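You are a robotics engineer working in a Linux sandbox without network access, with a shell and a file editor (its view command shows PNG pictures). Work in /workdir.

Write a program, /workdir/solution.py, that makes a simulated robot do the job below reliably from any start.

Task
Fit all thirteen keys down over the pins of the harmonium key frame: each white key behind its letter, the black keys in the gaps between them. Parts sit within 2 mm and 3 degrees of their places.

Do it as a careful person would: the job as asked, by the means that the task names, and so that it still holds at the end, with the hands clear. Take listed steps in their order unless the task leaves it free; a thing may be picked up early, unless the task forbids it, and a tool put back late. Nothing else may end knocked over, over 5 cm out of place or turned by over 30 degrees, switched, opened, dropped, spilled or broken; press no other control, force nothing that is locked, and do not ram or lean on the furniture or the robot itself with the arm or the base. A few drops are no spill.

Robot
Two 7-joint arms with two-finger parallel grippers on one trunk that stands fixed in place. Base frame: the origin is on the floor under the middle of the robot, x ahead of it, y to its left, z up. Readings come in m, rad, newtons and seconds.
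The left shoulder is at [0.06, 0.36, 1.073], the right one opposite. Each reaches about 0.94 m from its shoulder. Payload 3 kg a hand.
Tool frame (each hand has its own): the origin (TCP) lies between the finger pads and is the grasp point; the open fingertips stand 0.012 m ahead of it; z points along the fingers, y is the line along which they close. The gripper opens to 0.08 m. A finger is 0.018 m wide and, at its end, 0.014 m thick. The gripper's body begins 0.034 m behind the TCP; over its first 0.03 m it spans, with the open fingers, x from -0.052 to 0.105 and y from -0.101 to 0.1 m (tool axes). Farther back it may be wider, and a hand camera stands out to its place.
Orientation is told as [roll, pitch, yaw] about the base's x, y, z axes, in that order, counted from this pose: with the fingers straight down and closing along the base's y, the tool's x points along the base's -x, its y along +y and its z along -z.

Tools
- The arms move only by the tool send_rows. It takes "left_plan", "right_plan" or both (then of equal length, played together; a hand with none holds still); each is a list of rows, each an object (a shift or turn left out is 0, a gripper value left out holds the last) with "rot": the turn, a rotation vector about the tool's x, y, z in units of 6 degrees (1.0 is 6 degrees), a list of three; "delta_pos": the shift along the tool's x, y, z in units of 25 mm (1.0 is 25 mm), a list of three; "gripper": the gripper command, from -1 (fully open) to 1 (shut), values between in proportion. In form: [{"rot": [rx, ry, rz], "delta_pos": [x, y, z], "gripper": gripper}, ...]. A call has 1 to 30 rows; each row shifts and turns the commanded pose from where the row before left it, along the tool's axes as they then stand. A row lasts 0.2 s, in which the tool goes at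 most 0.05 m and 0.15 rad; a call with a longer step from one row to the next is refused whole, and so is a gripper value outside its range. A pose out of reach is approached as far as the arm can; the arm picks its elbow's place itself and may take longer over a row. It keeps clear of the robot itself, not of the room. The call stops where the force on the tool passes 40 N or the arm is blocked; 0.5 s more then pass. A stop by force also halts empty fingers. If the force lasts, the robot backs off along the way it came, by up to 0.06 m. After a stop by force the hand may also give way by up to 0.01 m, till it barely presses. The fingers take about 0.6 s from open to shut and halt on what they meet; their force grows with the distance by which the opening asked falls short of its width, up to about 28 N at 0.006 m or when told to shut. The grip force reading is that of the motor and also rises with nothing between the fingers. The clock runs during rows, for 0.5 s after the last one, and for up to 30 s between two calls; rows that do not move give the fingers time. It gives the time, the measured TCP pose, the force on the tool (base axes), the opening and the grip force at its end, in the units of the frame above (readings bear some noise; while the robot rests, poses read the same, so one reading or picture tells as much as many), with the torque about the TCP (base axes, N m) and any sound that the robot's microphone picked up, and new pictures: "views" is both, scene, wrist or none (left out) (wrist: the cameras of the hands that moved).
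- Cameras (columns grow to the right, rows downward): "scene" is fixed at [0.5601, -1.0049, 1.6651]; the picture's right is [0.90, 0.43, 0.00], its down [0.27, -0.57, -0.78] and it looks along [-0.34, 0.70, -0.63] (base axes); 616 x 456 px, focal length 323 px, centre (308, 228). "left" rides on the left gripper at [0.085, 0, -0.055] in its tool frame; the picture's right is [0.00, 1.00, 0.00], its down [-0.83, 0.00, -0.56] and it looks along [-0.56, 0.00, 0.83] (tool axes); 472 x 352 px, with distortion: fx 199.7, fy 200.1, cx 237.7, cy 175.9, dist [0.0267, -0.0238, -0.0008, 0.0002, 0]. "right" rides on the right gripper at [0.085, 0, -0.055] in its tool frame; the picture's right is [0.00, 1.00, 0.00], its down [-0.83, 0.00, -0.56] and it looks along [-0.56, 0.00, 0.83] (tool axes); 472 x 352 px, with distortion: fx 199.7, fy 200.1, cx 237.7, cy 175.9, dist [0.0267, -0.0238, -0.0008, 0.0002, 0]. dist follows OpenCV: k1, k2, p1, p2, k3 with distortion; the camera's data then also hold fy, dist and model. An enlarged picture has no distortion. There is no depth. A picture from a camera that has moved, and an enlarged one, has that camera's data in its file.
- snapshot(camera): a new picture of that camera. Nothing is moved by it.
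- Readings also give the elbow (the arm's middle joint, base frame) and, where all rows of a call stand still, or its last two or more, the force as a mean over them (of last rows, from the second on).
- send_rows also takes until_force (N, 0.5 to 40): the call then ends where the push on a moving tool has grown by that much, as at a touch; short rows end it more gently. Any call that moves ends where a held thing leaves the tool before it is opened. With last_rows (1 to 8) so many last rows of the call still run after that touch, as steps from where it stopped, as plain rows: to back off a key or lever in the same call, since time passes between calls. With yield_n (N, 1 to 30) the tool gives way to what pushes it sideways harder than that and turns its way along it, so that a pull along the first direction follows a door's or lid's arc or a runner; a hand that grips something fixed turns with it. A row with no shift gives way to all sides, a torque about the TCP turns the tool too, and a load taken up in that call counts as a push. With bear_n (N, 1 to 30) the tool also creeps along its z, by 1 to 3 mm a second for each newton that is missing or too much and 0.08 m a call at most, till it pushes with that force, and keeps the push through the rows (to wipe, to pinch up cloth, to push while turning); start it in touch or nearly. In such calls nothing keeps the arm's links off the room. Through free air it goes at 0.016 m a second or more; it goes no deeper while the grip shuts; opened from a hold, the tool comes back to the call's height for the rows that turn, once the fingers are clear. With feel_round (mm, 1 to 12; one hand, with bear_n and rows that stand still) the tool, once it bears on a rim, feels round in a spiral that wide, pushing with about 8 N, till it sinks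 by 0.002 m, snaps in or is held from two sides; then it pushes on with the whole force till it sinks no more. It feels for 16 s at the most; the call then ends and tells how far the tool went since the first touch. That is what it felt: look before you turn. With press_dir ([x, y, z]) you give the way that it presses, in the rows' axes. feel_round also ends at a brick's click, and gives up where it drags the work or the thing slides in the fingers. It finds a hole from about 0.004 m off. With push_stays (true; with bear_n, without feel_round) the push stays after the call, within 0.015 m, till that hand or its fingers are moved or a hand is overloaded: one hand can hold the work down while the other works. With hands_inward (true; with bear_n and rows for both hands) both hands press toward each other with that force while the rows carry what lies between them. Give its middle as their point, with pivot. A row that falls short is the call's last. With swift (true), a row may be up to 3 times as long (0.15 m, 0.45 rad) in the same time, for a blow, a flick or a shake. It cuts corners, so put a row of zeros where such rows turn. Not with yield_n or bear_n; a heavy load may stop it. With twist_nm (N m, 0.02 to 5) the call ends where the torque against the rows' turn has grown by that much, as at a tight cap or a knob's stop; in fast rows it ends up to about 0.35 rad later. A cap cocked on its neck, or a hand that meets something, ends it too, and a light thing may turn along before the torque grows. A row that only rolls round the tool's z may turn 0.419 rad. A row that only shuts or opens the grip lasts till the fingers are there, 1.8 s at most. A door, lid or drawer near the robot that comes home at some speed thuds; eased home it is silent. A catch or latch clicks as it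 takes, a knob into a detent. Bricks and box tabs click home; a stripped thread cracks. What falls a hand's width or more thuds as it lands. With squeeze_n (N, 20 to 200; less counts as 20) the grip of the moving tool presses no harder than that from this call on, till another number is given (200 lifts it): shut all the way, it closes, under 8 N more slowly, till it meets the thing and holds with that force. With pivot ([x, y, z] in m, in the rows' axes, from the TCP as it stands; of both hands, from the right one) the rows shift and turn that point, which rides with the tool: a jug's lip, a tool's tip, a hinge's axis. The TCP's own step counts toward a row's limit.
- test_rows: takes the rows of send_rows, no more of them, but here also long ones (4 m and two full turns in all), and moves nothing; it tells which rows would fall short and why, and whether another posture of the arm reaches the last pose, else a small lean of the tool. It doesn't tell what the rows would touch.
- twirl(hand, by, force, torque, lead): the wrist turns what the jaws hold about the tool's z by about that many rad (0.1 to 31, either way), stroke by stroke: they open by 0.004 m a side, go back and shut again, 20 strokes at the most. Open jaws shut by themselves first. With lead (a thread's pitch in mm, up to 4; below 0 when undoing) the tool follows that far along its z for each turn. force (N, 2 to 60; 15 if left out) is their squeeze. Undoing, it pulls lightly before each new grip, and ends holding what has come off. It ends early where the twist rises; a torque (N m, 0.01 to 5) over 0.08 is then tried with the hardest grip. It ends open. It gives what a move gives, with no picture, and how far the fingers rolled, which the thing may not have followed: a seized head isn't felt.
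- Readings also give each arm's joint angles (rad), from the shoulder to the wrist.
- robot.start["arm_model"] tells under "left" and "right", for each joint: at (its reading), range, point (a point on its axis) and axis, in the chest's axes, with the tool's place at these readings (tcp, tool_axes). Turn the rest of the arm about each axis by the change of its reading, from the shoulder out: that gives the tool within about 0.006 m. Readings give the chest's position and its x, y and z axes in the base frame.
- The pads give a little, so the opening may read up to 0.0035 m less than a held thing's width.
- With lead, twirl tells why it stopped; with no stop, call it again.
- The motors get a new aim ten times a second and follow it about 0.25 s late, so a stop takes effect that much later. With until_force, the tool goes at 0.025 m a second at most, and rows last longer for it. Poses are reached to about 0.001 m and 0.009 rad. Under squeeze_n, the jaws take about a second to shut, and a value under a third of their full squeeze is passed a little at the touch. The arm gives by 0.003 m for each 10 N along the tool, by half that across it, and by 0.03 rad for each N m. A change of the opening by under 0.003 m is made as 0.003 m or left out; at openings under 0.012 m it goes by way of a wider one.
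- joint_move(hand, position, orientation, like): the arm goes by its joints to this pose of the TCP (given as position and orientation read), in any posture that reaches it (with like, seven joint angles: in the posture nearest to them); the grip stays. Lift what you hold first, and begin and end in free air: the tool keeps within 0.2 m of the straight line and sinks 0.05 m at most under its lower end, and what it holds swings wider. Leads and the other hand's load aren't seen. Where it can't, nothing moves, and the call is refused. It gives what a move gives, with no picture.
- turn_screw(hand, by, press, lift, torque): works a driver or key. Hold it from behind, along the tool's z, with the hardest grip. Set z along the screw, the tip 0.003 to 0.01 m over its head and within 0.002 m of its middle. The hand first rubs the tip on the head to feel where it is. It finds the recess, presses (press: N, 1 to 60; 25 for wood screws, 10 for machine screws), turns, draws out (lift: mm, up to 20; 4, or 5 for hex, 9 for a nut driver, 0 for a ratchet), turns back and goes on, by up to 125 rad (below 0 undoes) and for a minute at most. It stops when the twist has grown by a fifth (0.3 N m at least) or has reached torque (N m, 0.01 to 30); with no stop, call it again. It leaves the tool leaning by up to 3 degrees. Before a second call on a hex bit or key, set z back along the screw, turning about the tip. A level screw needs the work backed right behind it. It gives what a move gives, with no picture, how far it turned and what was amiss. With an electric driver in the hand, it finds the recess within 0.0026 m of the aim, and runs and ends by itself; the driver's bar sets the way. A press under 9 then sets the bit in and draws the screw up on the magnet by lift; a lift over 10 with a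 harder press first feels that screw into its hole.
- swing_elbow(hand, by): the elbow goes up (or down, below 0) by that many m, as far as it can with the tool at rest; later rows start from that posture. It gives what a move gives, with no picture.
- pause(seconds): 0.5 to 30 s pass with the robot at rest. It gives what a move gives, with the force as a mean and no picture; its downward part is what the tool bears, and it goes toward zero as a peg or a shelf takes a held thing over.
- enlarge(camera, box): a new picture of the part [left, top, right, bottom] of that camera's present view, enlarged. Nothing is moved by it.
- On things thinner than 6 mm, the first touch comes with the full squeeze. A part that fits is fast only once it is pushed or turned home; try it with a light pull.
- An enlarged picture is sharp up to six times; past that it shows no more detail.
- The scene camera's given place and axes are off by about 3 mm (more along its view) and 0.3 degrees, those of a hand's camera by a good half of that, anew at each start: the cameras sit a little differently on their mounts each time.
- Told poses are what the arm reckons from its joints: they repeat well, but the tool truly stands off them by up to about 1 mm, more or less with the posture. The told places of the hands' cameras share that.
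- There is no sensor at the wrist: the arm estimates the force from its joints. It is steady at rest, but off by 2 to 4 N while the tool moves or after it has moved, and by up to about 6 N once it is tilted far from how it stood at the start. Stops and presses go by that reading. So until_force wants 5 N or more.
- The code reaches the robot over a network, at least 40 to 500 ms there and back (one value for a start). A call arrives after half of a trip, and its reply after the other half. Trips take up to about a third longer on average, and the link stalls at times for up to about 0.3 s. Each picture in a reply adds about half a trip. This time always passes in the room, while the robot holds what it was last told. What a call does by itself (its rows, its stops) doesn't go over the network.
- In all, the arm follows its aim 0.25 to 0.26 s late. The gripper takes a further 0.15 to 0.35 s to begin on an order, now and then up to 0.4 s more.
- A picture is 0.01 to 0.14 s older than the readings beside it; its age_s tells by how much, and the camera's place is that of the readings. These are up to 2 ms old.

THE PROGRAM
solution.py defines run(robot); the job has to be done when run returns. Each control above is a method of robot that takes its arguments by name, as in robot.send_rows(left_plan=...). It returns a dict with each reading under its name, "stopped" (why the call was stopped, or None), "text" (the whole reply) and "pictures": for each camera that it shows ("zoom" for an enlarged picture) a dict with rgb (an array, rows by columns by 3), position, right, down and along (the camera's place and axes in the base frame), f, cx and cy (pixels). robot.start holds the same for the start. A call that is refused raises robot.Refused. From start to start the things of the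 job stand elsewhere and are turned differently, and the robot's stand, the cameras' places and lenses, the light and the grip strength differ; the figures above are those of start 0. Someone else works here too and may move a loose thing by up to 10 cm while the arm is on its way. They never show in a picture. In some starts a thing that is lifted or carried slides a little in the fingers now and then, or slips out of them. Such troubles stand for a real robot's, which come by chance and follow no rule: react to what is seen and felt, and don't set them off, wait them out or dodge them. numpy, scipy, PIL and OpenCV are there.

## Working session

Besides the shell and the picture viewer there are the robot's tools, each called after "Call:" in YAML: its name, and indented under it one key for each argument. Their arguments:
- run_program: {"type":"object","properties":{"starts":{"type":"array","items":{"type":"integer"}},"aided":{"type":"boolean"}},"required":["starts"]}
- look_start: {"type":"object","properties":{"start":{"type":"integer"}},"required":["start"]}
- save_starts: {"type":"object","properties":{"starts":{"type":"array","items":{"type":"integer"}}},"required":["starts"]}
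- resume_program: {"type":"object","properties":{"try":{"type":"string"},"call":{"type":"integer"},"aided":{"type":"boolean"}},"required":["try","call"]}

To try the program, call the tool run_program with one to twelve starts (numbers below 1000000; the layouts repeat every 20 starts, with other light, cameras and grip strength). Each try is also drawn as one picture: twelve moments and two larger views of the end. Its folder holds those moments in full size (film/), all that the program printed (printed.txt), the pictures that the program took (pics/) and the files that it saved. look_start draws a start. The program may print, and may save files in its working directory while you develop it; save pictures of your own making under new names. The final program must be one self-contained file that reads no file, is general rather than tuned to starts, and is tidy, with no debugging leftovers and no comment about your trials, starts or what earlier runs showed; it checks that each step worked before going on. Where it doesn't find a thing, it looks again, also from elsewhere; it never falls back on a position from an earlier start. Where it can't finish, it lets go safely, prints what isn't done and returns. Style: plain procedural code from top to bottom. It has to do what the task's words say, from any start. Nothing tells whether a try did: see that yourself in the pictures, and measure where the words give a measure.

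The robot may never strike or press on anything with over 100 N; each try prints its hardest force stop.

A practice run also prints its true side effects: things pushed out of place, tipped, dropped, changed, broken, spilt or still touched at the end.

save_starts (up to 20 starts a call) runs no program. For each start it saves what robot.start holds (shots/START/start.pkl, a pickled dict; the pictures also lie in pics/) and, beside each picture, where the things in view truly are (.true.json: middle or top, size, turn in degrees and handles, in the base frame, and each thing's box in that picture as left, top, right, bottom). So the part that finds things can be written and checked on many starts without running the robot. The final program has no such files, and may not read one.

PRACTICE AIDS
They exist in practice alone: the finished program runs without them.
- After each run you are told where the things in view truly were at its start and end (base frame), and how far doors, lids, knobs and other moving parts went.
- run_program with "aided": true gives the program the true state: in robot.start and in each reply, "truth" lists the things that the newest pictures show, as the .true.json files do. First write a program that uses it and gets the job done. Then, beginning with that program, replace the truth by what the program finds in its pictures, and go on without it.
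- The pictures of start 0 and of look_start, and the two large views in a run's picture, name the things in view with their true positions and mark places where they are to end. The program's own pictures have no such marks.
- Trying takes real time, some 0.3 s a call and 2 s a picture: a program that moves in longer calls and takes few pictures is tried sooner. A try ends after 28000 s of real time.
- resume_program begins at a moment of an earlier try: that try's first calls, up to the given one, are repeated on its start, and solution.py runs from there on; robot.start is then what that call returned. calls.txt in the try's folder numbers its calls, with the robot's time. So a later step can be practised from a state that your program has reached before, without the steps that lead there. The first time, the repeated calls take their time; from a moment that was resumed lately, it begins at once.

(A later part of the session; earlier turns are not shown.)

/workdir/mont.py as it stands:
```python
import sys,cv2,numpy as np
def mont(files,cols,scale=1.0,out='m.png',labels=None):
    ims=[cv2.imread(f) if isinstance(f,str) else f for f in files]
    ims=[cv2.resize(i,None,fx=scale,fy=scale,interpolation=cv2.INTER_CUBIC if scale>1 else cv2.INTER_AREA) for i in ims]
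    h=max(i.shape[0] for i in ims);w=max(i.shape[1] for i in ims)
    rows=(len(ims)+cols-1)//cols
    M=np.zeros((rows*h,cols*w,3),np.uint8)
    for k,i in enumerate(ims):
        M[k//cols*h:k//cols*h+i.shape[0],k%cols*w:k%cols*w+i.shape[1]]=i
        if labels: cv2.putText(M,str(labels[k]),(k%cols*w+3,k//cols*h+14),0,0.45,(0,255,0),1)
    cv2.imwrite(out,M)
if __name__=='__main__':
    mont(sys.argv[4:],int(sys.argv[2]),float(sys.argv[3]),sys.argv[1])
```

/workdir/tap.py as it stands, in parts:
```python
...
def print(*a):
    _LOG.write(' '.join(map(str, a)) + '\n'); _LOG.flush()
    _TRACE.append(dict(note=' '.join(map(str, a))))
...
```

Call:
run_program:
  starts: [100,101,102,103,104,105,106,107,108,109]
  aided: true

```text
start 100: the program ran to its end; ended at 327 s after 242 calls; force stops 0; side effects: none; picture: runs/009_start100/film.png
truly, at the start (base frame, m): harmonium key frame middle [0.598, -0.044, 0.826], turned -92.0 degrees; white low c key middle [0.626, -0.298, 0.81], turned -90.0 degrees; black key middle [0.713, 0.147, 0.816], turned -92.0 degrees; white d key middle [0.591, -0.456, 0.81], turned -90.0 degrees; black key middle [0.649, -0.251, 0.816], turned -91.0 degrees; white e key middle [0.637, 0.309, 0.81], turned -89.0 degrees; white f key middle [0.697, 0.408, 0.81], turned -77.0 degrees; black key middle [0.645, 0.344, 0.816], turned -90.0 degrees; white g key middle [0.612, 0.106, 0.81], turned -90.0 degrees; black key middle [0.587, -0.394, 0.816], turned -102.0 degrees; white a key middle [0.602, -0.203, 0.81], turned -94.0 degrees; black key middle [0.639, 0.245, 0.816], turned -75.0 degrees; white b key middle [0.627, -0.341, 0.81], turned -90.0 degrees; white high c key middle [0.666, 0.186, 0.81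], turned -92.0 degrees; music box lid middle [0.867, -0.005, 0.882], turned to -0.0 degrees (shut 0.0, open 100.0); typewriter stop key middle [0.882, 0.258, 0.848], slid to -0.0 (shut 0.0, open 0.012)
truly, at the end (base frame, m): harmonium key frame middle [0.598, -0.044, 0.826], turned -92.0 degrees; white low c key middle [0.609, 0.039, 0.837], turned -92.0 degrees; black key middle [0.632, -0.041, 0.843], turned -91.0 degrees; white d key middle [0.608, 0.015, 0.837], turned -92.0 degrees; black key middle [0.631, -0.068, 0.843], turned -92.0 degrees; white e key middle [0.607, -0.008, 0.837], turned -92.0 degrees; white f key middle [0.607, -0.032, 0.837], turned -92.0 degrees; black key middle [0.633, 0.029, 0.843], turned -92.0 degrees; white g key middle [0.606, -0.056, 0.837], turned -92.0 degrees; black key middle [0.63, -0.093, 0.862], turned -91.0 degrees; white a key middle [0.605, -0.079, 0.837], turned -92.0 degrees; black key middle [0.633, 0.0, 0.843], turned -91.0 degrees; white b key middle [0.605, -0.102, 0.837], turned -92.0 degrees; white high c key middle [0.604, -0.126, 0.837], turned -92.0 degrees; plant jug middle [0.834, -0.185, 0.86], turned 0.0 degrees; music box lid middle [0.867, -0.005, 0.882], turned to -0.0 degrees (shut 0.0, open 100.0)
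truly, parts that move: music box lid turns from 0 (shut) to 100 (open) degrees: -0 at the start, -0 to -0 on the way, -0 at the end; typewriter stop key slides from 0 (shut) to 12 (open) mm: -0 at the start, -0 to -0 on the way, -0 at the end; lighter trigger slides from 0 (shut) to 3 (open) mm: -0 at the start, -0 to -0 on the way, -0 at the end; typewriter Z key slides from 0 (shut) to 12 (open) mm: -0 at the start, -0 to -0 on the way, -0 at the end; typewriter space bar slides from 0 (shut) to 10 (open) mm: -0 at the start, -0 to -0 on the way, -0 at the end; typewriter M key slides from 0 (shut) to 12 (open) mm: -0 at the start, -0 to -0 on the way, -0 at the end; typewriter C key slides from 0 (shut) to 12 (open) mm: -0 at the start, -0 to -0 on the way, -0 at the end; typewriter V key slides from 0 (shut) to 12 (open) mm: -0 at the start, -0 to -0 on the way, -0 at the end

start 101: the program ran to its end; ended at 320 s after 214 calls; force stops 0; side effects: none; picture: runs/009_start101/film.png
truly, at the start (base frame, m): harmonium key frame middle [0.603, 0.006, 0.826], turned -86.0 degrees; white low c key middle [0.614, -0.243, 0.81], turned -94.0 degrees; black key middle [0.651, 0.199, 0.816], turned -90.0 degrees; white d key middle [0.597, -0.424, 0.81], turned -93.0 degrees; black key middle [0.649, -0.201, 0.816], turned -91.0 degrees; white e key middle [0.675, 0.352, 0.81], turned -94.0 degrees; white f key middle [0.703, 0.443, 0.81], turned -92.0 degrees; black key middle [0.62, 0.403, 0.816], turned -91.0 degrees; white g key middle [0.681, 0.153, 0.81], turned -92.0 degrees; black key middle [0.645, -0.37, 0.816], turned -89.0 degrees; white a key middle [0.628, -0.155, 0.81], turned -92.0 degrees; black key middle [0.644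, 0.302, 0.816], turned -89.0 degrees; white b key middle [0.646, -0.301, 0.81], turned -95.0 degrees; white high c key middle [0.614, 0.243, 0.81], turned -91.0 degrees; music box lid middle [0.867, 0.045, 0.882], turned to -0.0 degrees (shut 0.0, open 100.0); walnut music box middle [0.87, 0.045, 0.837], turned -90.0 degrees
truly, at the end (base frame, m): harmonium key frame middle [0.603, 0.006, 0.826], turned -86.0 degrees; white low c key middle [0.604, 0.088, 0.837], turned -86.0 degrees; black key middle [0.635, 0.012, 0.843], turned -86.0 degrees; white d key middle [0.606, 0.065, 0.837], turned -86.0 degrees; black key middle [0.639, -0.015, 0.843], turned -86.0 degrees; white e key middle [0.608, 0.041, 0.837], turned -85.0 degrees; white f key middle [0.61, 0.018, 0.837], turned -85.0 degrees; black key middle [0.63, 0.081, 0.843], turned -85.0 degrees; white g key middle [0.612, -0.006, 0.837], turned -86.0 degrees; black key middle [0.645, -0.37, 0.816], turned -89.0 degrees; white a key middle [0.613, -0.029, 0.837], turned -85.0 degrees; black key middle [0.633, 0.052, 0.843], turned -86.0 degrees; white b key middle [0.646, -0.301, 0.81], turned -95.0 degrees; white high c key middle [0.617, -0.076, 0.837], turned -86.0 degrees; plant jug middle [0.834, -0.135, 0.86], turned 0.0 degrees; music box lid middle [0.867, 0.045, 0.882], turned to -0.0 degrees (shut 0.0, open 100.0)
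truly, parts that move: music box lid turns from 0 (shut) to 100 (open) degrees: -0 at the start, -0 to -0 on the way, -0 at the end; lighter trigger slides from 0 (shut) to 3 (open) mm: -0 at the start, -0 to -0 on the way, -0 at the end; typewriter space bar slides from 0 (shut) to 10 (open) mm: -0 at the start, -0 to -0 on the way, -0 at the end; typewriter C key slides from 0 (shut) to 12 (open) mm: -0 at the start, -0 to -0 on the way, -0 at the end; typewriter stop key slides from 0 (shut) to 12 (open) mm: -0 at the start, -0 to -0 on the way, -0 at the end; typewriter M key slides from 0 (shut) to 12 (open) mm: -0 at the start, -0 to -0 on the way, -0 at the end; typewriter V key slides from 0 (shut) to 12 (open) mm: -0 at the start, -0 to -0 on the way, -0 at the end; music box crank turns from 0 (shut) to 360 (open) degrees: -0 at the start, -0 to -0 on the way, -0 at the end

start 102: the program ran to its end; ended at 258 s after 178 calls; force stops 0; side effects: none; picture: runs/009_start102/film.png
truly, at the start (base frame, m): harmonium key frame middle [0.721, -0.149, 0.826], turned -90.0 degrees; white low c key middle [0.693, -0.4, 0.81], turned -86.0 degrees; black key middle [0.75, 0.049, 0.816], turned -90.0 degrees; white d key middle [0.705, -0.554, 0.81], turned -87.0 degrees; black key middle [0.711, -0.343, 0.816], turned -87.0 degrees; white e key middle [0.736, 0.205, 0.81], turned -91.0 degrees; white f key middle [0.697, 0.309, 0.81], turned 84.0 degrees; black key middle [0.818, 0.245, 0.816], turned -88.0 degrees; white g key middle [0.775, 0.009, 0.81], turned -86.0 degrees; black key middle [0.759, -0.493, 0.816], turned -91.0 degrees; white a key middle [0.704, -0.293, 0.81], turned -90.0 degrees; black key middle [0.77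, 0.145, 0.816], turned -70.0 degrees; white b key middle [0.73, -0.452, 0.81], turned -87.0 degrees; white high c key middle [0.719, 0.087, 0.81], turned -91.0 degrees; music box lid middle [0.967, -0.105, 0.882], turned to -0.0 degrees (shut 0.0, open 100.0)
truly, at the end (base frame, m): harmonium key frame middle [0.721, -0.149, 0.826], turned -90.0 degrees; white low c key middle [0.751, -0.404, 0.81], turned -85.0 degrees; black key middle [0.754, -0.145, 0.843], turned -90.0 degrees; white d key middle [0.728, -0.09, 0.837], turned -90.0 degrees; black key middle [0.754, -0.172, 0.843], turned -90.0 degrees; white e key middle [0.736, 0.205, 0.81], turned -91.0 degrees; black key middle [0.754, -0.075, 0.843], turned -90.0 degrees; white g key middle [0.729, -0.16, 0.837], turned -90.0 degrees; black key middle [0.754, -0.2, 0.843], turned -90.0 degrees; white a key middle [0.729, -0.184, 0.837], turned -90.0 degrees; black key middle [0.77, 0.145, 0.816], turned -70.0 degrees; white b key middle [0.729, -0.207, 0.837], turned -90.0 degrees; white high c key middle [0.729, -0.231, 0.837], turned -90.0 degrees; plant jug middle [0.934, -0.285, 0.86], turned 0.0 degrees; music box lid middle [0.967, -0.105, 0.882], turned to -0.0 degrees (shut 0.0, open 100.0); music box crank middle [0.97, -0.23, 0.825], turned to -0.0 degrees (shut 0.0, open 360.0)
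truly, parts that move: music box lid turns from 0 (shut) to 100 (open) degrees: -0 at the start, -0 to -0 on the way, -0 at the end; typewriter Z key slides from 0 (shut) to 12 (open) mm: -0 at the start, -0 to -0 on the way, -0 at the end; typewriter space bar slides from 0 (shut) to 10 (open) mm: -0 at the start, -0 to -0 on the way, -0 at the end; typewriter C key slides from 0 (shut) to 12 (open) mm: -0 at the start, -0 to -0 on the way, -0 at the end; typewriter stop key slides from 0 (shut) to 12 (open) mm: -0 at the start, -0 to -0 on the way, -0 at the end; lighter trigger slides from 0 (shut) to 3 (open) mm: -0 at the start, -0 to -0 on the way, -0 at the end; music box crank turns from 0 (shut) to 360 (open) degrees: -0 at the start, -0 to -0 on the way, -0 at the end; typewriter comma key slides from 0 (shut) to 12 (open) mm: -0 at the start, -0 to -0 on the way, -0 at the end

start 103: the program ran to its end; ended at 397 s after 234 calls; force stops 0; side effects: none; picture: runs/009_start103/film.png
truly, at the start (base frame, m): harmonium key frame middle [0.686, 0.054, 0.826], turned -87.0 degrees; white low c key middle [0.663, -0.188, 0.81], turned -89.0 degrees; black key middle [0.701, 0.249, 0.816], turned -90.0 degrees; white d key middle [0.667, -0.345, 0.81], turned -95.0 degrees; black key middle [0.677, -0.138, 0.816], turned -90.0 degrees; white e key middle [0.757, 0.392, 0.81], turned -97.0 degrees; white f key middle [0.664, 0.499, 0.81], turned -99.0 degrees; black key middle [0.635, 0.448, 0.816], turned -93.0 degrees; white g key middle [0.643, 0.209, 0.81], turned -93.0 degrees; black key middle [0.698, -0.301, 0.816], turned -90.0 degrees; white a key middle [0.667, -0.104, 0.81], turned -90.0 degrees; black key middle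 [0.75, 0.337, 0.816], turned -89.0 degrees; white b key middle [0.656, -0.254, 0.81], turned -91.0 degrees; white high c key middle [0.719, 0.29, 0.81], turned -87.0 degrees; lighter trigger middle [0.825, -0.252, 0.83], slid to -0.0 (shut 0.0, open 0.003); long gas lighter middle [0.825, -0.284, 0.812], turned -90.0 degrees
truly, at the end (base frame, m): harmonium key frame middle [0.687, 0.054, 0.826], turned -87.0 degrees; white low c key middle [0.69, 0.137, 0.837], turned -86.0 degrees; black key middle [0.719, 0.06, 0.843], turned -86.0 degrees; white d key middle [0.692, 0.113, 0.837], turned -87.0 degrees; black key middle [0.721, 0.032, 0.843], turned -86.0 degrees; white e key middle [0.664, 0.397, 0.81], turned -97.0 degrees; white f key middle [0.694, 0.066, 0.837], turned -87.0 degrees; black key middle [0.716, 0.129, 0.843], turned -87.0 degrees; white g key middle [0.696, 0.043, 0.837], turned -87.0 degrees; black key middle [0.722, 0.005, 0.843], turned -87.0 degrees; white a key middle [0.697, 0.019, 0.837], turned -87.0 degrees; black key middle [0.717, 0.1, 0.843], turned -87.0 degrees; white b key middle [0.698, -0.004, 0.837], turned -87.0 degrees; white high c key middle [0.7, -0.028, 0.837], turned -86.0 degrees; plant jug middle [0.884, -0.085, 0.86], turned 0.0 degrees; music box lid middle [0.917, 0.095, 0.882], turned to -0.0 degrees (shut 0.0, open 100.0)
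truly, parts that move: lighter trigger slides from 0 (shut) to 3 (open) mm: -0 at the start, -0 to -0 on the way, -0 at the end; typewriter space bar slides from 0 (shut) to 10 (open) mm: -0 at the start, -0 to -0 on the way, -0 at the end; typewriter B key slides from 0 (shut) to 12 (open) mm: -0 at the start, -0 to -0 on the way, -0 at the end; typewriter stop key slides from 0 (shut) to 12 (open) mm: -0 at the start, -0 to -0 on the way, -0 at the end; typewriter comma key slides from 0 (shut) to 12 (open) mm: -0 at the start, -0 to -0 on the way, -0 at the end; music box lid turns from 0 (shut) to 100 (open) degrees: -0 at the start, -0 to -0 on the way, -0 at the end; typewriter V key slides from 0 (shut) to 12 (open) mm: -0 at the start, -0 to -0 on the way, -0 at the end; typewriter C key slides from 0 (shut) to 12 (open) mm: -0 at the start, -0 to -0 on the way, -0 at the end

start 104: the program ran to its end; ended at 352 s after 224 calls; force stops 0; side effects: none; picture: runs/009_start104/film.png
truly, at the start (base frame, m): harmonium key frame middle [0.655, 0.008, 0.826], turned -88.0 degrees; white low c key middle [0.697, -0.248, 0.81], turned -85.0 degrees; black key middle [0.779, 0.199, 0.816], turned -84.0 degrees; white d key middle [0.654, -0.398, 0.81], turned -98.0 degrees; black key middle [0.669, -0.203, 0.816], turned -87.0 degrees; white e key middle [0.675, 0.345, 0.81], turned -81.0 degrees; white f key middle [0.78, 0.469, 0.81], turned -117.0 degrees; black key middle [0.695, 0.394, 0.816], turned -90.0 degrees; white g key middle [0.707, 0.154, 0.81], turned -90.0 degrees; black key middle [0.698, -0.351, 0.816], turned -90.0 degrees; white a key middle [0.692, -0.148, 0.81], turned -93.0 degrees; black key middle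 [0.675, 0.282, 0.816], turned -92.0 degrees; white b key middle [0.657, -0.31, 0.81], turned -85.0 degrees; white high c key middle [0.695, 0.245, 0.81], turned -90.0 degrees; music box lid middle [0.917, 0.045, 0.882], turned to -0.0 degrees (shut 0.0, open 100.0); lighter trigger middle [0.825, -0.302, 0.83], slid to -0.0 (shut 0.0, open 0.003)
truly, at the end (base frame, m): harmonium key frame middle [0.656, 0.008, 0.826], turned -88.0 degrees; white low c key middle [0.661, 0.09, 0.837], turned -88.0 degrees; black key middle [0.777, 0.199, 0.816], turned -84.0 degrees; white d key middle [0.661, 0.067, 0.837], turned -88.0 degrees; black key middle [0.689, -0.014, 0.843], turned -88.0 degrees; white e key middle [0.662, 0.043, 0.837], turned -88.0 degrees; white f key middle [0.663, 0.02, 0.837], turned -88.0 degrees; black key middle [0.685, 0.082, 0.843], turned -88.0 degrees; white g key middle [0.663, -0.004, 0.837], turned -88.0 degrees; black key middle [0.691, -0.041, 0.843], turned -88.0 degrees; white a key middle [0.665, -0.027, 0.837], turned -88.0 degrees; black key middle [0.75, 0.262, 0.806], turned 100.0 degrees; white b key middle [0.665, -0.051, 0.837], turned -88.0 degrees; white high c key middle [0.667, -0.074, 0.837], turned -88.0 degrees; plant jug middle [0.884, -0.135, 0.86], turned 0.0 degrees; music box lid middle [0.917, 0.045, 0.882], turned to -0.0 degrees (shut 0.0, open 100.0)
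truly, parts that move: music box lid turns from 0 (shut) to 100 (open) degrees: -0 at the start, -0 to -0 on the way, -0 at the end; lighter trigger slides from 0 (shut) to 3 (open) mm: -0 at the start, -0 to -0 on the way, -0 at the end; typewriter stop key slides from 0 (shut) to 12 (open) mm: -0 at the start, -0 to -0 on the way, -0 at the end; typewriter space bar slides from 0 (shut) to 10 (open) mm: -0 at the start, -0 to -0 on the way, -0 at the end; typewriter C key slides from 0 (shut) to 12 (open) mm: -0 at the start, -0 to -0 on the way, -0 at the end; typewriter comma key slides from 0 (shut) to 12 (open) mm: -0 at the start, -0 to -0 on the way, -0 at the end; typewriter Z key slides from 0 (shut) to 12 (open) mm: -0 at the start, -0 to -0 on the way, -0 at the end; music box crank turns from 0 (shut) to 360 (open) degrees: -0 at the start, -0 to -0 on the way, -0 at the end

start 105: the program ran to its end; ended at 384 s after 212 calls; force stops 0; side effects: none; picture: runs/009_start105/film.png
truly, at the start (base frame, m): harmonium key frame middle [0.708, -0.09, 0.826], turned -92.0 degrees; white low c key middle [0.735, -0.357, 0.81], turned -91.0 degrees; black key middle [0.803, 0.099, 0.816], turned -87.0 degrees; white d key middle [0.724, -0.513, 0.81], turned -88.0 degrees; black key middle [0.74, -0.294, 0.816], turned -91.0 degrees; white e key middle [0.688, 0.251, 0.81], turned -93.0 degrees; white f key middle [0.748, 0.367, 0.81], turned -107.0 degrees; black key middle [0.745, 0.294, 0.816], turned -90.0 degrees; white g key middle [0.726, 0.051, 0.81], turned -90.0 degrees; black key middle [0.756, -0.455, 0.816], turned -74.0 degrees; white a key middle [0.716, -0.252, 0.81], turned -93.0 degrees; black key middle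 [0.769, 0.192, 0.816], turned -91.0 degrees; white b key middle [0.719, -0.398, 0.81], turned -90.0 degrees; white high c key middle [0.704, 0.138, 0.81], turned -90.0 degrees
truly, at the end (base frame, m): harmonium key frame middle [0.708, -0.09, 0.826], turned -92.0 degrees; white low c key middle [0.718, -0.008, 0.837], turned -92.0 degrees; black key middle [0.741, -0.087, 0.843], turned -91.0 degrees; white d key middle [0.717, -0.031, 0.837], turned -92.0 degrees; black key middle [0.741, -0.114, 0.843], turned -92.0 degrees; white e key middle [0.717, -0.055, 0.837], turned -91.0 degrees; white f key middle [0.716, -0.078, 0.837], turned -91.0 degrees; black key middle [0.744, -0.018, 0.843], turned -92.0 degrees; white g key middle [0.716, -0.102, 0.837], turned -92.0 degrees; black key middle [0.74, -0.141, 0.843], turned -92.0 degrees; white a key middle [0.715, -0.125, 0.837], turned -92.0 degrees; black key middle [0.743, -0.046, 0.843], turned -92.0 degrees; white b key middle [0.719, -0.398, 0.81], turned -90.0 degrees; white high c key middle [0.704, 0.138, 0.81], turned -90.0 degrees; plant jug middle [0.934, -0.235, 0.86], turned 0.0 degrees; music box lid middle [0.967, -0.055, 0.882], turned to -0.0 degrees (shut 0.0, open 100.0)
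truly, parts that move: typewriter Z key slides from 0 (shut) to 12 (open) mm: -0 at the start, -0 to -0 on the way, -0 at the end; typewriter X key slides from 0 (shut) to 12 (open) mm: -0 at the start, -0 to -0 on the way, -0 at the end; typewriter space bar slides from 0 (shut) to 10 (open) mm: -0 at the start, -0 to -0 on the way, -0 at the end; typewriter B key slides from 0 (shut) to 12 (open) mm: -0 at the start, -0 to -0 on the way, -0 at the end; typewriter stop key slides from 0 (shut) to 12 (open) mm: -0 at the start, -0 to -0 on the way, -0 at the end; typewriter comma key slides from 0 (shut) to 12 (open) mm: -0 at the start, -0 to -0 on the way, -0 at the end; music box lid turns from 0 (shut) to 100 (open) degrees: -0 at the start, -0 to -0 on the way, -0 at the end; lighter trigger slides from 0 (shut) to 3 (open) mm: -0 at the start, -0 to -0 on the way, -0 at the end

start 106: the program ran to its end; ended at 417 s after 242 calls; force stops 0; side effects: none; picture: runs/009_start106/film.png
truly, at the start (base frame, m): harmonium key frame middle [0.637, -0.052, 0.826], turned -90.0 degrees; white low c key middle [0.608, -0.29, 0.81], turned -87.0 degrees; black key middle [0.667, 0.154, 0.816], turned -90.0 degrees; white d key middle [0.619, -0.462, 0.81], turned -89.0 degrees; black key middle [0.647, -0.245, 0.816], turned -86.0 degrees; white e key middle [0.657, 0.282, 0.81], turned -91.0 degrees; white f key middle [0.647, 0.391, 0.81], turned -96.0 degrees; black key middle [0.675, 0.331, 0.816], turned -80.0 degrees; white g key middle [0.648, 0.099, 0.81], turned -85.0 degrees; black key middle [0.673, -0.418, 0.816], turned -96.0 degrees; white a key middle [0.638, -0.196, 0.81], turned -91.0 degrees; black key middle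 [0.634, 0.235, 0.816], turned -88.0 degrees; white b key middle [0.639, -0.356, 0.81], turned -86.0 degrees; white high c key middle [0.632, 0.195, 0.81], turned -88.0 degrees; lighter trigger middle [0.775, -0.352, 0.83], slid to -0.0 (shut 0.0, open 0.003); music box lid middle [0.867, -0.005, 0.882], turned to -0.0 degrees (shut 0.0, open 100.0)
truly, at the end (base frame, m): harmonium key frame middle [0.638, -0.049, 0.826], turned -90.0 degrees; white low c key middle [0.646, 0.033, 0.837], turned -90.0 degrees; black key middle [0.67, -0.06, 0.863], turned -89.0 degrees; white d key middle [0.646, 0.009, 0.837], turned -90.0 degrees; black key middle [0.671, -0.073, 0.843], turned -90.0 degrees; white e key middle [0.646, -0.014, 0.837], turned -90.0 degrees; white f key middle [0.646, -0.037, 0.837], turned -90.0 degrees; black key middle [0.671, 0.028, 0.858], turned -98.0 degrees; white g key middle [0.646, -0.061, 0.837], turned -90.0 degrees; black key middle [0.671, -0.109, 0.867], turned -91.0 degrees; white a key middle [0.645, -0.093, 0.851], turned -83.0 degrees; black key middle [0.671, -0.038, 0.856], turned 89.0 degrees; white b key middle [0.647, -0.118, 0.844], turned -88.0 degrees; white high c key middle [0.645, -0.149, 0.85], turned -94.0 degrees; plant jug middle [0.834, -0.185, 0.86], turned 0.0 degrees; music box lid middle [0.867, -0.005, 0.882], turned to -0.0 degrees (shut 0.0, open 100.0)
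truly, parts that move: lighter trigger slides from 0 (shut) to 3 (open) mm: -0 at the start, -0 to -0 on the way, -0 at the end; music box lid turns from 0 (shut) to 100 (open) degrees: -0 at the start, -0 to -0 on the way, -0 at the end; typewriter Z key slides from 0 (shut) to 12 (open) mm: -0 at the start, -0 to -0 on the way, -0 at the end; typewriter space bar slides from 0 (shut) to 10 (open) mm: -0 at the start, -0 to -0 on the way, -0 at the end; typewriter M key slides from 0 (shut) to 12 (open) mm: -0 at the start, -0 to -0 on the way, -0 at the end; typewriter stop key slides from 0 (shut) to 12 (open) mm: -0 at the start, -0 to -0 on the way, -0 at the end; typewriter comma key slides from 0 (shut) to 12 (open) mm: -0 at the start, -0 to -0 on the way, -0 at the end; typewriter V key slides from 0 (shut) to 12 (open) mm: -0 at the start, -0 to -0 on the way, -0 at the end

start 107: the program ran to its end; ended at 335 s after 226 calls; force stops 0; side effects: none; picture: runs/009_start107/film.png
truly, at the start (base frame, m): harmonium key frame middle [0.627, -0.007, 0.826], turned -87.0 degrees; white low c key middle [0.614, -0.237, 0.81], turned -92.0 degrees; black key middle [0.702, 0.195, 0.816], turned -94.0 degrees; white d key middle [0.626, -0.412, 0.81], turned 106.0 degrees; black key middle [0.649, -0.201, 0.816], turned -91.0 degrees; white e key middle [0.608, 0.343, 0.81], turned -97.0 degrees; white f key middle [0.697, 0.47, 0.81], turned -103.0 degrees; black key middle [0.713, 0.405, 0.816], turned -88.0 degrees; white g key middle [0.618, 0.15, 0.81], turned -93.0 degrees; black key middle [0.648, -0.351, 0.816], turned -90.0 degrees; white a key middle [0.625, -0.159, 0.81], turned -90.0 degrees; black key middle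 [0.646, 0.297, 0.816], turned -90.0 degrees; white b key middle [0.62, -0.31, 0.81], turned -89.0 degrees; white high c key middle [0.625, 0.259, 0.81], turned -90.0 degrees; lighter trigger middle [0.775, -0.302, 0.83], slid to -0.0 (shut 0.0, open 0.003); long gas lighter middle [0.775, -0.334, 0.812], turned -90.0 degrees
truly, at the end (base frame, m): harmonium key frame middle [0.627, -0.007, 0.826], turned -87.0 degrees; white low c key middle [0.63, 0.075, 0.837], turned -87.0 degrees; black key middle [0.66, -0.001, 0.843], turned -87.0 degrees; white d key middle [0.626, -0.412, 0.81], turned 106.0 degrees; black key middle [0.662, -0.028, 0.843], turned -87.0 degrees; white e key middle [0.633, 0.029, 0.837], turned -87.0 degrees; white f key middle [0.634, 0.005, 0.837], turned -87.0 degrees; black key middle [0.656, 0.068, 0.843], turned -87.0 degrees; white g key middle [0.636, -0.018, 0.837], turned -87.0 degrees; black key middle [0.663, -0.056, 0.843], turned -87.0 degrees; white a key middle [0.638, -0.042, 0.837], turned -87.0 degrees; black key middle [0.658, 0.039, 0.843], turned -87.0 degrees; white b key middle [0.638, -0.065, 0.837], turned -87.0 degrees; white high c key middle [0.64, -0.088, 0.837], turned -87.0 degrees; plant jug middle [0.834, -0.135, 0.86], turned 0.0 degrees; music box lid middle [0.867, 0.045, 0.882], turned to -0.0 degrees (shut 0.0, open 100.0)
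truly, parts that move: lighter trigger slides from 0 (shut) to 3 (open) mm: -0 at the start, -0 to -0 on the way, -0 at the end; music box lid turns from 0 (shut) to 100 (open) degrees: -0 at the start, -0 to -0 on the way, -0 at the end; typewriter space bar slides from 0 (shut) to 10 (open) mm: -0 at the start, -0 to -0 on the way, -0 at the end; typewriter C key slides from 0 (shut) to 12 (open) mm: -0 at the start, -0 to -0 on the way, -0 at the end; typewriter stop key slides from 0 (shut) to 12 (open) mm: -0 at the start, -0 to -0 on the way, -0 at the end; typewriter comma key slides from 0 (shut) to 12 (open) mm: -0 at the start, -0 to -0 on the way, -0 at the end; typewriter X key slides from 0 (shut) to 12 (open) mm: -0 at the start, -0 to -0 on the way, -0 at the end; music box crank turns from 0 (shut) to 360 (open) degrees: -0 at the start, -0 to -0 on the way, -0 at the end

start 108: the program ran to its end; ended at 33 s after 26 calls; force stops 0; side effects: none; picture: runs/009_start108/film.png
truly, at the start (base frame, m): harmonium key frame middle [0.639, -0.059, 0.826], turned 93.0 degrees; white low c key middle [0.581, -0.312, 0.81], turned -89.0 degrees; black key middle [0.623, 0.139, 0.816], turned -90.0 degrees; white d key middle [0.638, -0.443, 0.81], turned -93.0 degrees; black key middle [0.605, -0.264, 0.816], turned -88.0 degrees; white e key middle [0.597, 0.295, 0.81], turned -86.0 degrees; white f key middle [0.697, 0.422, 0.81], turned -103.0 degrees; black key middle [0.657, 0.343, 0.816], turned -95.0 degrees; white g key middle [0.612, 0.102, 0.81], turned -89.0 degrees; black key middle [0.673, -0.4, 0.816], turned -88.0 degrees; white a key middle [0.63, -0.206, 0.81], turned -92.0 degrees; black key middle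 [0.648, 0.235, 0.816], turned -93.0 degrees; white b key middle [0.633, -0.363, 0.81], turned -91.0 degrees; white high c key middle [0.663, 0.196, 0.81], turned -89.0 degrees; music box lid middle [0.867, -0.005, 0.882], turned to -0.0 degrees (shut 0.0, open 100.0); walnut music box middle [0.87, -0.005, 0.837], turned -90.0 degrees
truly, at the end (base frame, m): harmonium key frame middle [0.639, -0.059, 0.826], turned 93.0 degrees; white low c key middle [0.581, -0.312, 0.81], turned -89.0 degrees; black key middle [0.623, 0.139, 0.816], turned -90.0 degrees; white d key middle [0.638, -0.443, 0.81], turned -93.0 degrees; black key middle [0.605, -0.264, 0.816], turned -88.0 degrees; white e key middle [0.597, 0.295, 0.81], turned -86.0 degrees; white f key middle [0.697, 0.422, 0.81], turned -103.0 degrees; black key middle [0.657, 0.343, 0.816], turned -95.0 degrees; white g key middle [0.612, 0.102, 0.81], turned -89.0 degrees; black key middle [0.673, -0.4, 0.816], turned -88.0 degrees; white a key middle [0.63, -0.206, 0.81], turned -92.0 degrees; black key middle [0.648, 0.235, 0.816], turned -93.0 degrees; white b key middle [0.633, -0.363, 0.81], turned -91.0 degrees; white high c key middle [0.663, 0.196, 0.81], turned -89.0 degrees; lighter trigger middle [0.775, -0.352, 0.83], slid to -0.0 (shut 0.0, open 0.003); long gas lighter middle [0.775, -0.384, 0.812], turned -90.0 degrees
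truly, parts that move: music box lid turns from 0 (shut) to 100 (open) degrees: -0 at the start, -0 to -0 on the way, -0 at the end; lighter trigger slides from 0 (shut) to 3 (open) mm: -0 at the start, -0 to -0 on the way, -0 at the end; typewriter Z key slides from 0 (shut) to 12 (open) mm: -0 at the start, -0 to -0 on the way, -0 at the end; typewriter space bar slides from 0 (shut) to 10 (open) mm: -0 at the start, -0 to -0 on the way, -0 at the end; typewriter M key slides from 0 (shut) to 12 (open) mm: -0 at the start, -0 to -0 on the way, -0 at the end; typewriter stop key slides from 0 (shut) to 12 (open) mm: -0 at the start, -0 to -0 on the way, -0 at the end

start 109: the program ran to its end; ended at 312 s after 234 calls; force stops 0; side effects: none; picture: runs/009_start109/film.png
truly, at the start (base frame, m): harmonium key frame middle [0.622, -0.103, 0.826], turned -97.0 degrees; white low c key middle [0.612, -0.347, 0.81], turned -96.0 degrees; black key middle [0.617, 0.11, 0.816], turned -97.0 degrees; white d key middle [0.613, -0.492, 0.81], turned -94.0 degrees; black key middle [0.649, -0.301, 0.816], turned -91.0 degrees; white e key middle [0.615, 0.244, 0.81], turned -83.0 degrees; white f key middle [0.675, 0.374, 0.81], turned -78.0 degrees; black key middle [0.675, 0.314, 0.816], turned -97.0 degrees; white g key middle [0.638, 0.052, 0.81], turned -86.0 degrees; black key middle [0.648, -0.451, 0.816], turned -90.0 degrees; white a key middle [0.593, -0.265, 0.81], turned -91.0 degrees; black key middle [0.646, 0.197, 0.816], turned -90.0 degrees; white b key middle [0.585, -0.411, 0.81], turned -86.0 degrees; white high c key middle [0.716, 0.165, 0.81], turned -90.0 degrees; lighter trigger middle [0.775, -0.402, 0.83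], slid to -0.0 (shut 0.0, open 0.003); long gas lighter middle [0.775, -0.434, 0.812], turned -90.0 degrees
truly, at the end (base frame, m): harmonium key frame middle [0.622, -0.103, 0.826], turned -97.0 degrees; white low c key middle [0.64, -0.022, 0.837], turned -97.0 degrees; black key middle [0.655, -0.103, 0.843], turned -97.0 degrees; white d key middle [0.638, -0.045, 0.837], turned -97.0 degrees; black key middle [0.652, -0.13, 0.843], turned -97.0 degrees; white e key middle [0.635, -0.068, 0.837], turned -97.0 degrees; white f key middle [0.631, -0.092, 0.837], turned -97.0 degrees; black key middle [0.665, -0.034, 0.843], turned -97.0 degrees; white g key middle [0.629, -0.115, 0.837], turned -97.0 degrees; black key middle [0.648, -0.157, 0.843], turned -97.0 degrees; white a key middle [0.625, -0.139, 0.837], turned -97.0 degrees; black key middle [0.661, -0.063, 0.843], turned -97.0 degrees; white b key middle [0.623, -0.162, 0.837], turned -97.0 degrees; white high c key middle [0.716, 0.165, 0.81], turned -90.0 degrees; plant jug middle [0.834, -0.235, 0.86], turned 0.0 degrees; music box lid middle [0.867, -0.055, 0.882], turned to -0.0 degrees (shut 0.0, open 100.0)
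truly, parts that move: lighter trigger slides from 0 (shut) to 3 (open) mm: -0 at the start, -0 to -0 on the way, -0 at the end; typewriter Z key slides from 0 (shut) to 12 (open) mm: -0 at the start, -0 to -0 on the way, -0 at the end; typewriter X key slides from 0 (shut) to 12 (open) mm: -0 at the start, -0 to -0 on the way, -0 at the end; typewriter space bar slides from 0 (shut) to 10 (open) mm: -0 at the start, -0 to -0 on the way, -0 at the end; typewriter B key slides from 0 (shut) to 12 (open) mm: -0 at the start, -0 to -0 on the way, -0 at the end; typewriter stop key slides from 0 (shut) to 12 (open) mm: -0 at the start, -0 to -0 on the way, -0 at the end; typewriter comma key slides from 0 (shut) to 12 (open) mm: -0 at the start, -0 to -0 on the way, -0 at the end; music box lid turns from 0 (shut) to 100 (open) degrees: -0 at the start, -0 to -0 on the way, -0 at the end
```

```bash
cd /workdir && grep -n "STOP\|LOST\|NOT THERE\|skipped\|Trace" runs/009_start*/log.txt | sed 's/the force on the tool changed.*got/force/; s/runs.009_start//; s/.log.txt//' | cut -c1-230; for s in 100 101 102 103 104 105 106 107 109; do echo -n "$s: "; grep "it 0" runs/009_start$s/log.txt | sed 's/.*dH \[//; s/\].*//' | awk '{printf "(%.0f,%.0f,%.0f) ", $1,$3,$5}'; echo; done
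```

```text
100:118:   STOP stopped in row 5 (left hand): force [ 0.07 -0.03 -3.37  1.68 -4.11 -3.59] [0.2, -1.3, -0.3]
100:120:   STOP stopped in row 5 (left hand): force [ 0.89 -1.16 -3.83  2.67 -8.11 -4.83] [0.4, -1.4, 0.1]
100:141:   STOP stopped in row 3 (right hand): force [ 0.08 -0.69 -9.59 -1.79  1.77 -3.2 ] [-0.7, 1.9, 1.5]
101:73:b NOT THERE
101:126:a# NOT THERE
102:13:c NOT THERE
102:24:e skipped
102:25:f skipped
102:76:d# skipped
103:33:   STOP stopped in row 5 (left hand): force [-1.11  0.07 -7.4  -1.    2.   -2.19] [-0.1, 0.6, 0.1]
103:37:e LOST
103:136:   STOP stopped in row 3 (right hand): force [-0.02 -0.06 -9.83  3.91  3.97 -4.97] [-1.1, 1.1, 1.2]
104:28:   STOP stopped in row 6 (right hand): force [-0.75  0.16 -3.39  0.38 -6.93  3.59] [-0.4, 1.5, -1.1]
104:106:   STOP stopped in row 4 (left hand): the held thing left the tool; the commanded pose is now the measured one [-0.12  0.    0.2  -0.    0.   -1.42] [1.0, 3.4, -0.4]
104:107:d# LOST
104:112:   STOP stopped in row 3 (left hand): the held thing left the tool; the commanded pose is now the measured one [-0.45  0.5   0.3   3.    2.    1.08] [1.0, 0.8, -0.1]
104:113:f# LOST
105:73:b NOT THERE
105:74:C skipped
106:69:   STOP stopped in row 3 (right hand): force [  1.15  -0.38  -7.69  -0.23 -54.69  -3.18] [-1.2, -1.6, 2.6]
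106:79:   STOP stopped in row 5 (right hand): force [-0.69 -1.94 -2.61  2.36  3.8   2.87] [0.0, -1.1, 0.6]
106:81:   STOP stopped in row 4 (right hand): force [ -0.8   -1.41  -5.89  -1.44 -13.8   -0.24] [0.0, -1.5, 0.7]
106:91:   STOP stopped in row 3 (left hand): force [ -1.55  -0.28 -15.36  -3.61  33.23  -2.3 ] [0.1, -0.1, -0.5]
106:93:   STOP stopped in row 3 (left hand): force [ -2.63  -0.14 -22.72   4.42  41.08  -3.64] [-1.6, 0.1, -0.5]
106:104:   STOP stopped in row 2 (left hand): force [  0.58   1.09 -10.14  -4.82  -2.98  -8.57] [-1.2, -1.1, 1.6]
106:115:   STOP stopped in row 2 (left hand): force [ 0.17 -0.78 -9.29  1.28 -2.04  7.71] [-0.1, -0.9, 3.0]
106:125:   STOP stopped in row 3 (left hand): force [-1.04 -0.82 -8.52 -0.52 -4.22 -0.99] [1.7, -1.8, 0.9]
106:127:   STOP stopped in row 4 (left hand): force [  0.08  -1.11 -15.16  11.47   0.79   1.88] [-1.7, -2.8, 0.5]
106:137:   STOP stopped in row 4 (right hand): force [ 0.69  0.96 -6.64  0.94 -7.14 -5.24] [-0.6, -0.3, 1.5]
106:139:   STOP stopped in row 3 (right hand): force [ -0.27   2.19 -14.     3.96  -3.12   2.94] [-0.5, 0.1, 1.5]
106:149:   STOP stopped in row 4 (right hand): force [ 0.54 -0.16 -8.41  4.19 -0.35 -1.9 ] [0.2, -0.5, 0.5]
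106:151:   STOP stopped in row 3 (right hand): force [  0.48   0.6  -16.52   4.19  -0.35  -2.06] [0.4, -0.5, 1.1]
107:19:   STOP stopped in row 3 (right hand): force [  0.9    0.    -6.36   1.88 -29.49  -1.29] [-0.3, -1.2, 1.3]
107:22:d skipped
107:45:   STOP stopped in row 5 (left hand): force [-0.03 -0.59 -3.6   5.   -3.   -1.75] [-1.6, 0.5, 2.1]
109:83:   STOP stopped in row 5 (left hand): force [-0.7  -0.43 -7.   -0.99  2.   -5.77] [-0.1, 1.8, -1.0]
109:87:C LOST
100: (1,1,1) (1,1,-0) (-0,1,3) (0,1,-1) (0,-0,2) (1,1,-1) (1,1,2) (0,1,6) (0,1,2) (1,-0,-1) (-0,0,1) (1,1,-2) (0,-0,-7) 
101: (0,1,-4) (-1,1,-4) (0,1,1) (-0,-0,4) (0,0,-3) (2,-0,-26) (0,-0,0) (-0,1,-3) (0,0,-2) (0,1,-6) (0,-0,-8) 
102: (1,-2,-14) (0,-1,-5) (0,-1,-3) (0,-2,-6) (-0,-1,5) (-0,-1,-2) (0,-2,-2) (0,-1,-1) (-0,-1,-0) 
103: (1,-2,7) (2,-2,7) (0,3,1) (-1,3,-0) (1,-0,-9) (-0,-0,9) (-0,3,-4) (0,1,-13) (0,2,-8) (-1,2,-10) (1,-2,-0) (0,-1,7) 
104: (1,1,0) (1,-0,-3) (-1,-0,4) (1,-1,2) (-0,-1,1) (1,-1,-4) (0,-1,-6) (1,-0,3) (0,-1,1) (0,-1,-6) (1,-0,-3) 
105: (1,-2,-10) (1,-2,-13) (1,-2,-16) (0,-1,-2) (0,-2,1) (1,-2,-4) (1,-1,-13) (0,-1,-9) (0,-1,-11) (0,-1,0) (-1,-1,4) 
106: (0,-0,-1) (-1,0,1) (-0,1,-1) (-0,0,1) (0,1,2) (1,-1,1) (-0,-0,1) (-1,1,15) (-1,-1,-9) (1,-1,-11) (-0,-1,-6) (0,1,-0) (0,-1,-5) 
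107: (0,0,-1) (1,3,-1) (-0,2,3) (1,-2,-0) (0,-1,-3) (0,-0,-3) (1,2,7) (1,2,-3) (-0,1,-4) (0,1,-7) (0,-0,-3) (-0,1,-4) 
109: (1,2,-19) (-1,2,-3) (-0,-2,4) (-0,-3,2) (0,1,-6) (0,0,-23) (1,1,-4) (0,-1,5) (0,-2,3) (1,-0,-15) (1,-0,-12) (-0,0,-12) 
```

```bash
cd /workdir && cat > tr.py <<'EOF'
import sys,pickle,cv2,numpy as np
from mont import mont
def load(run):
    T=pickle.load(open('runs/%s/trace.pkl'%run,'rb'))
    for e in T:
        if 'reply' in e:
            for p in e['reply']['pictures'].values(): p['png']=p['rgb']
    return T
def pic(p):
    if p['rgb'].ndim!=3: p['rgb']=cv2.imdecode(p['png'],1)
    return p
def moves(T,thr=0.006):
    seen=[]
    for i,e in enumerate(T):
        for t in (e.get('reply',{}).get('truth') or []):
            if 'size' not in t or not ('key' in t['name'] or 'lighter' in t['name'] or 'jug' in t['name']) or 'typew' in t['name']: continue
            c=np.array(t['centre'])
            if not any(n==t['name'] and np.abs(c-a).max()<thr and abs(tl-t.get('tilt',0))<3 for n,a,tl in seen):
                seen.append((t['name'],c,t.get('tilt',0))); yield i,t
if __name__=='__main__':
    T=load(sys.argv[1]); pat=sys.argv[2]; b,a=int(sys.argv[3]),int(sys.argv[4])
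    i0=[i for i,e in enumerate(T) if pat in e.get('note','')][int(sys.argv[5]) if len(sys.argv)>5 else 0]
    M={}
    for i,t in moves(T,0.003): M.setdefault(i,[]).append(t)
    ims=[];lab=[]
    for i in range(max(0,i0-b),min(len(T),i0+a)):
        e=T[i]
        if 'note' in e: print(i,e['note'][:150].replace('the force on the tool changed by as much as was asked; the commanded pose now lies on the','force'))
        else:
            r=e['reply']; h='left' if 'left_plan' in e['kw'] else 'right'
            if e['call']=='send_rows': print(i,'   t',r.get('time'),r.get(h+'_position'),r.get(h+'_width'),[l for l in r['text'].split('\n') if 'sound' in l or 'hear' in l or 'thud' in l])
            for t in M.get(i,[]): print('        TRUTH',t['name'],t['centre'],t['yaw'],t.get('tilt'))
            for c,p in r['pictures'].items():
                if c!='zoom' or len(sys.argv)>6: ims.append(pic(p)['rgb'][...,::-1].copy()); lab.append(i)
    if ims: mont(ims[-12:],4 if len(ims)>6 else 3,1,'v/a.png',lab[-12:])
EOF
python3 tr.py 009_start104 "d# LOST" 9 24; cp v/a.png v/b.png; python3 tr.py 009_start103 "e LOST" 14 4 ;  python3 tr.py 009_start109 "C LOST" 14 4 | tail -16
```

```text
276    t 272.3 [0.6538, 0.2833, 0.8962] 0.0196 []
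277 d# left table [-0.27  0.79 -0.12 -0.25 -0.26  0.49] 1.0
278    t 273.6 [0.6329, 0.2847, 0.8593] 0.0196 []
279    t 275.3 [0.6327, 0.2847, 0.8369] 0.0196 []
280    t 277.5 [0.6328, 0.2847, 0.8371] 0.0106 []
281   width 0.0106 27.1
282 lift d#
283    t 278.8 [0.6329, 0.2843, 0.9113] 0.0 ['heard: thud']
        TRUTH black key [0.75, 0.264, 0.808] 85.0 95
284    STOP stopped in row 4 (left hand): the held thing left the tool; the commanded pose is now the measured one [-0.12  0.    0.2  -0.    0.   -1.42] [
285 d# LOST
        TRUTH black key [0.75, 0.262, 0.806] 100.0 90
287    t 282.4 [0.6323, 0.2844, 1.0118] 0.0801 []
288 approach f# left
289    t 284.9 [0.7576, 0.1963, 0.8963] 0.0194 []
290 f# left table [ 0.27  1.03 -0.02 -0.37  0.19 -2.63] 0.9794520547945206
291    t 286.1 [0.7374, 0.1954, 0.8585] 0.0194 []
292    t 287.9 [0.7378, 0.1956, 0.8357] 0.0194 []
293    t 290.1 [0.7374, 0.1956, 0.8368] 0.0106 []
294   width 0.0106 27.6
295 lift f#
296    t 291.6 [0.7378, 0.196, 0.9112] 0.0 []
297    STOP stopped in row 3 (left hand): the held thing left the tool; the commanded pose is now the measured one [-0.45  0.5   0.3   3.    2.    1.08] [
298 f# LOST
300    t 295.1 [0.7374, 0.1957, 1.0113] 0.0801 []
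301    t 298.0 [0.4502, 0.4498, 1.0598] 0.0801 []
302 approach g# right
303    t 301.1 [0.6468, -0.2035, 0.8956] 0.0205 []
304 g# right table [-1.12 -1.68 -0.29 -0.28 -0.5   1.48] 1.0
305    t 302.4 [0.6258, -0.2066, 0.8574] 0.0205 []
306    t 304.1 [0.626, -0.2066, 0.8368] 0.0205 []
307    t 306.2 [0.6259, -0.2066, 0.8368] 0.0108 []
308   width 0.0108 27.0
88    t 92.7 [0.6563, 0.1104, 0.9329] 0.0198 []
89    t 96.8 [0.4497, -0.4502, 1.0591] 0.0198 []
90 approach e left
91    t 99.8 [0.744, 0.3894, 0.8842] 0.0207 []
92 e left table [-1.37 -1.53  2.22 -0.05 -0.74  5.98] 1.0
93    t 101.2 [0.7225, 0.3911, 0.8469] 0.0207 []
        TRUTH white e key [0.696, 0.395, 0.81] -97.0 0
94    t 103.2 [0.7238, 0.3902, 0.8324] 0.0207 []
        TRUTH white e key [0.665, 0.396, 0.81] -97.0 0
95    STOP stopped in row 5 (left hand): force row's line, as far alo
96    t 105.5 [0.7227, 0.39, 0.8325] 0.0 []
97   width 0.0 31.8
98 lift e
99    t 107.2 [0.7218, 0.3911, 0.8999] 0.0 []
100 carry e
101    t 110.4 [0.6579, 0.0836, 0.8865] 0.0 []
102 e LOST
104    t 114.2 [0.658, 0.0833, 0.9868] 0.0799 []
105 approach f left
221    t 182.7 [0.4499, -0.4502, 1.0587] 0.0175 []
222 approach C left
223    t 186.6 [0.7038, 0.1641, 0.8853] 0.0304 []
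224 C left table [-0.8   0.37 -2.6   0.04  1.13 -3.77] 1.0
225    t 187.6 [0.6835, 0.1651, 0.8473] 0.0304 []
226    t 189.3 [0.6834, 0.1647, 0.832] 0.0304 []
227    STOP stopped in row 5 (left hand): force row's line, as far alo
228    t 191.3 [0.6834, 0.1648, 0.832] 0.0 []
229   width 0.0 20.4
230 lift C
231    t 192.6 [0.6819, 0.1658, 0.8996] 0.0 []
232 carry C
233    t 195.6 [0.5865, -0.1808, 0.8888] 0.0 []
234 C LOST
236    t 198.8 [0.5862, -0.1799, 0.9893] 0.0794 []
237 approach c# left
```

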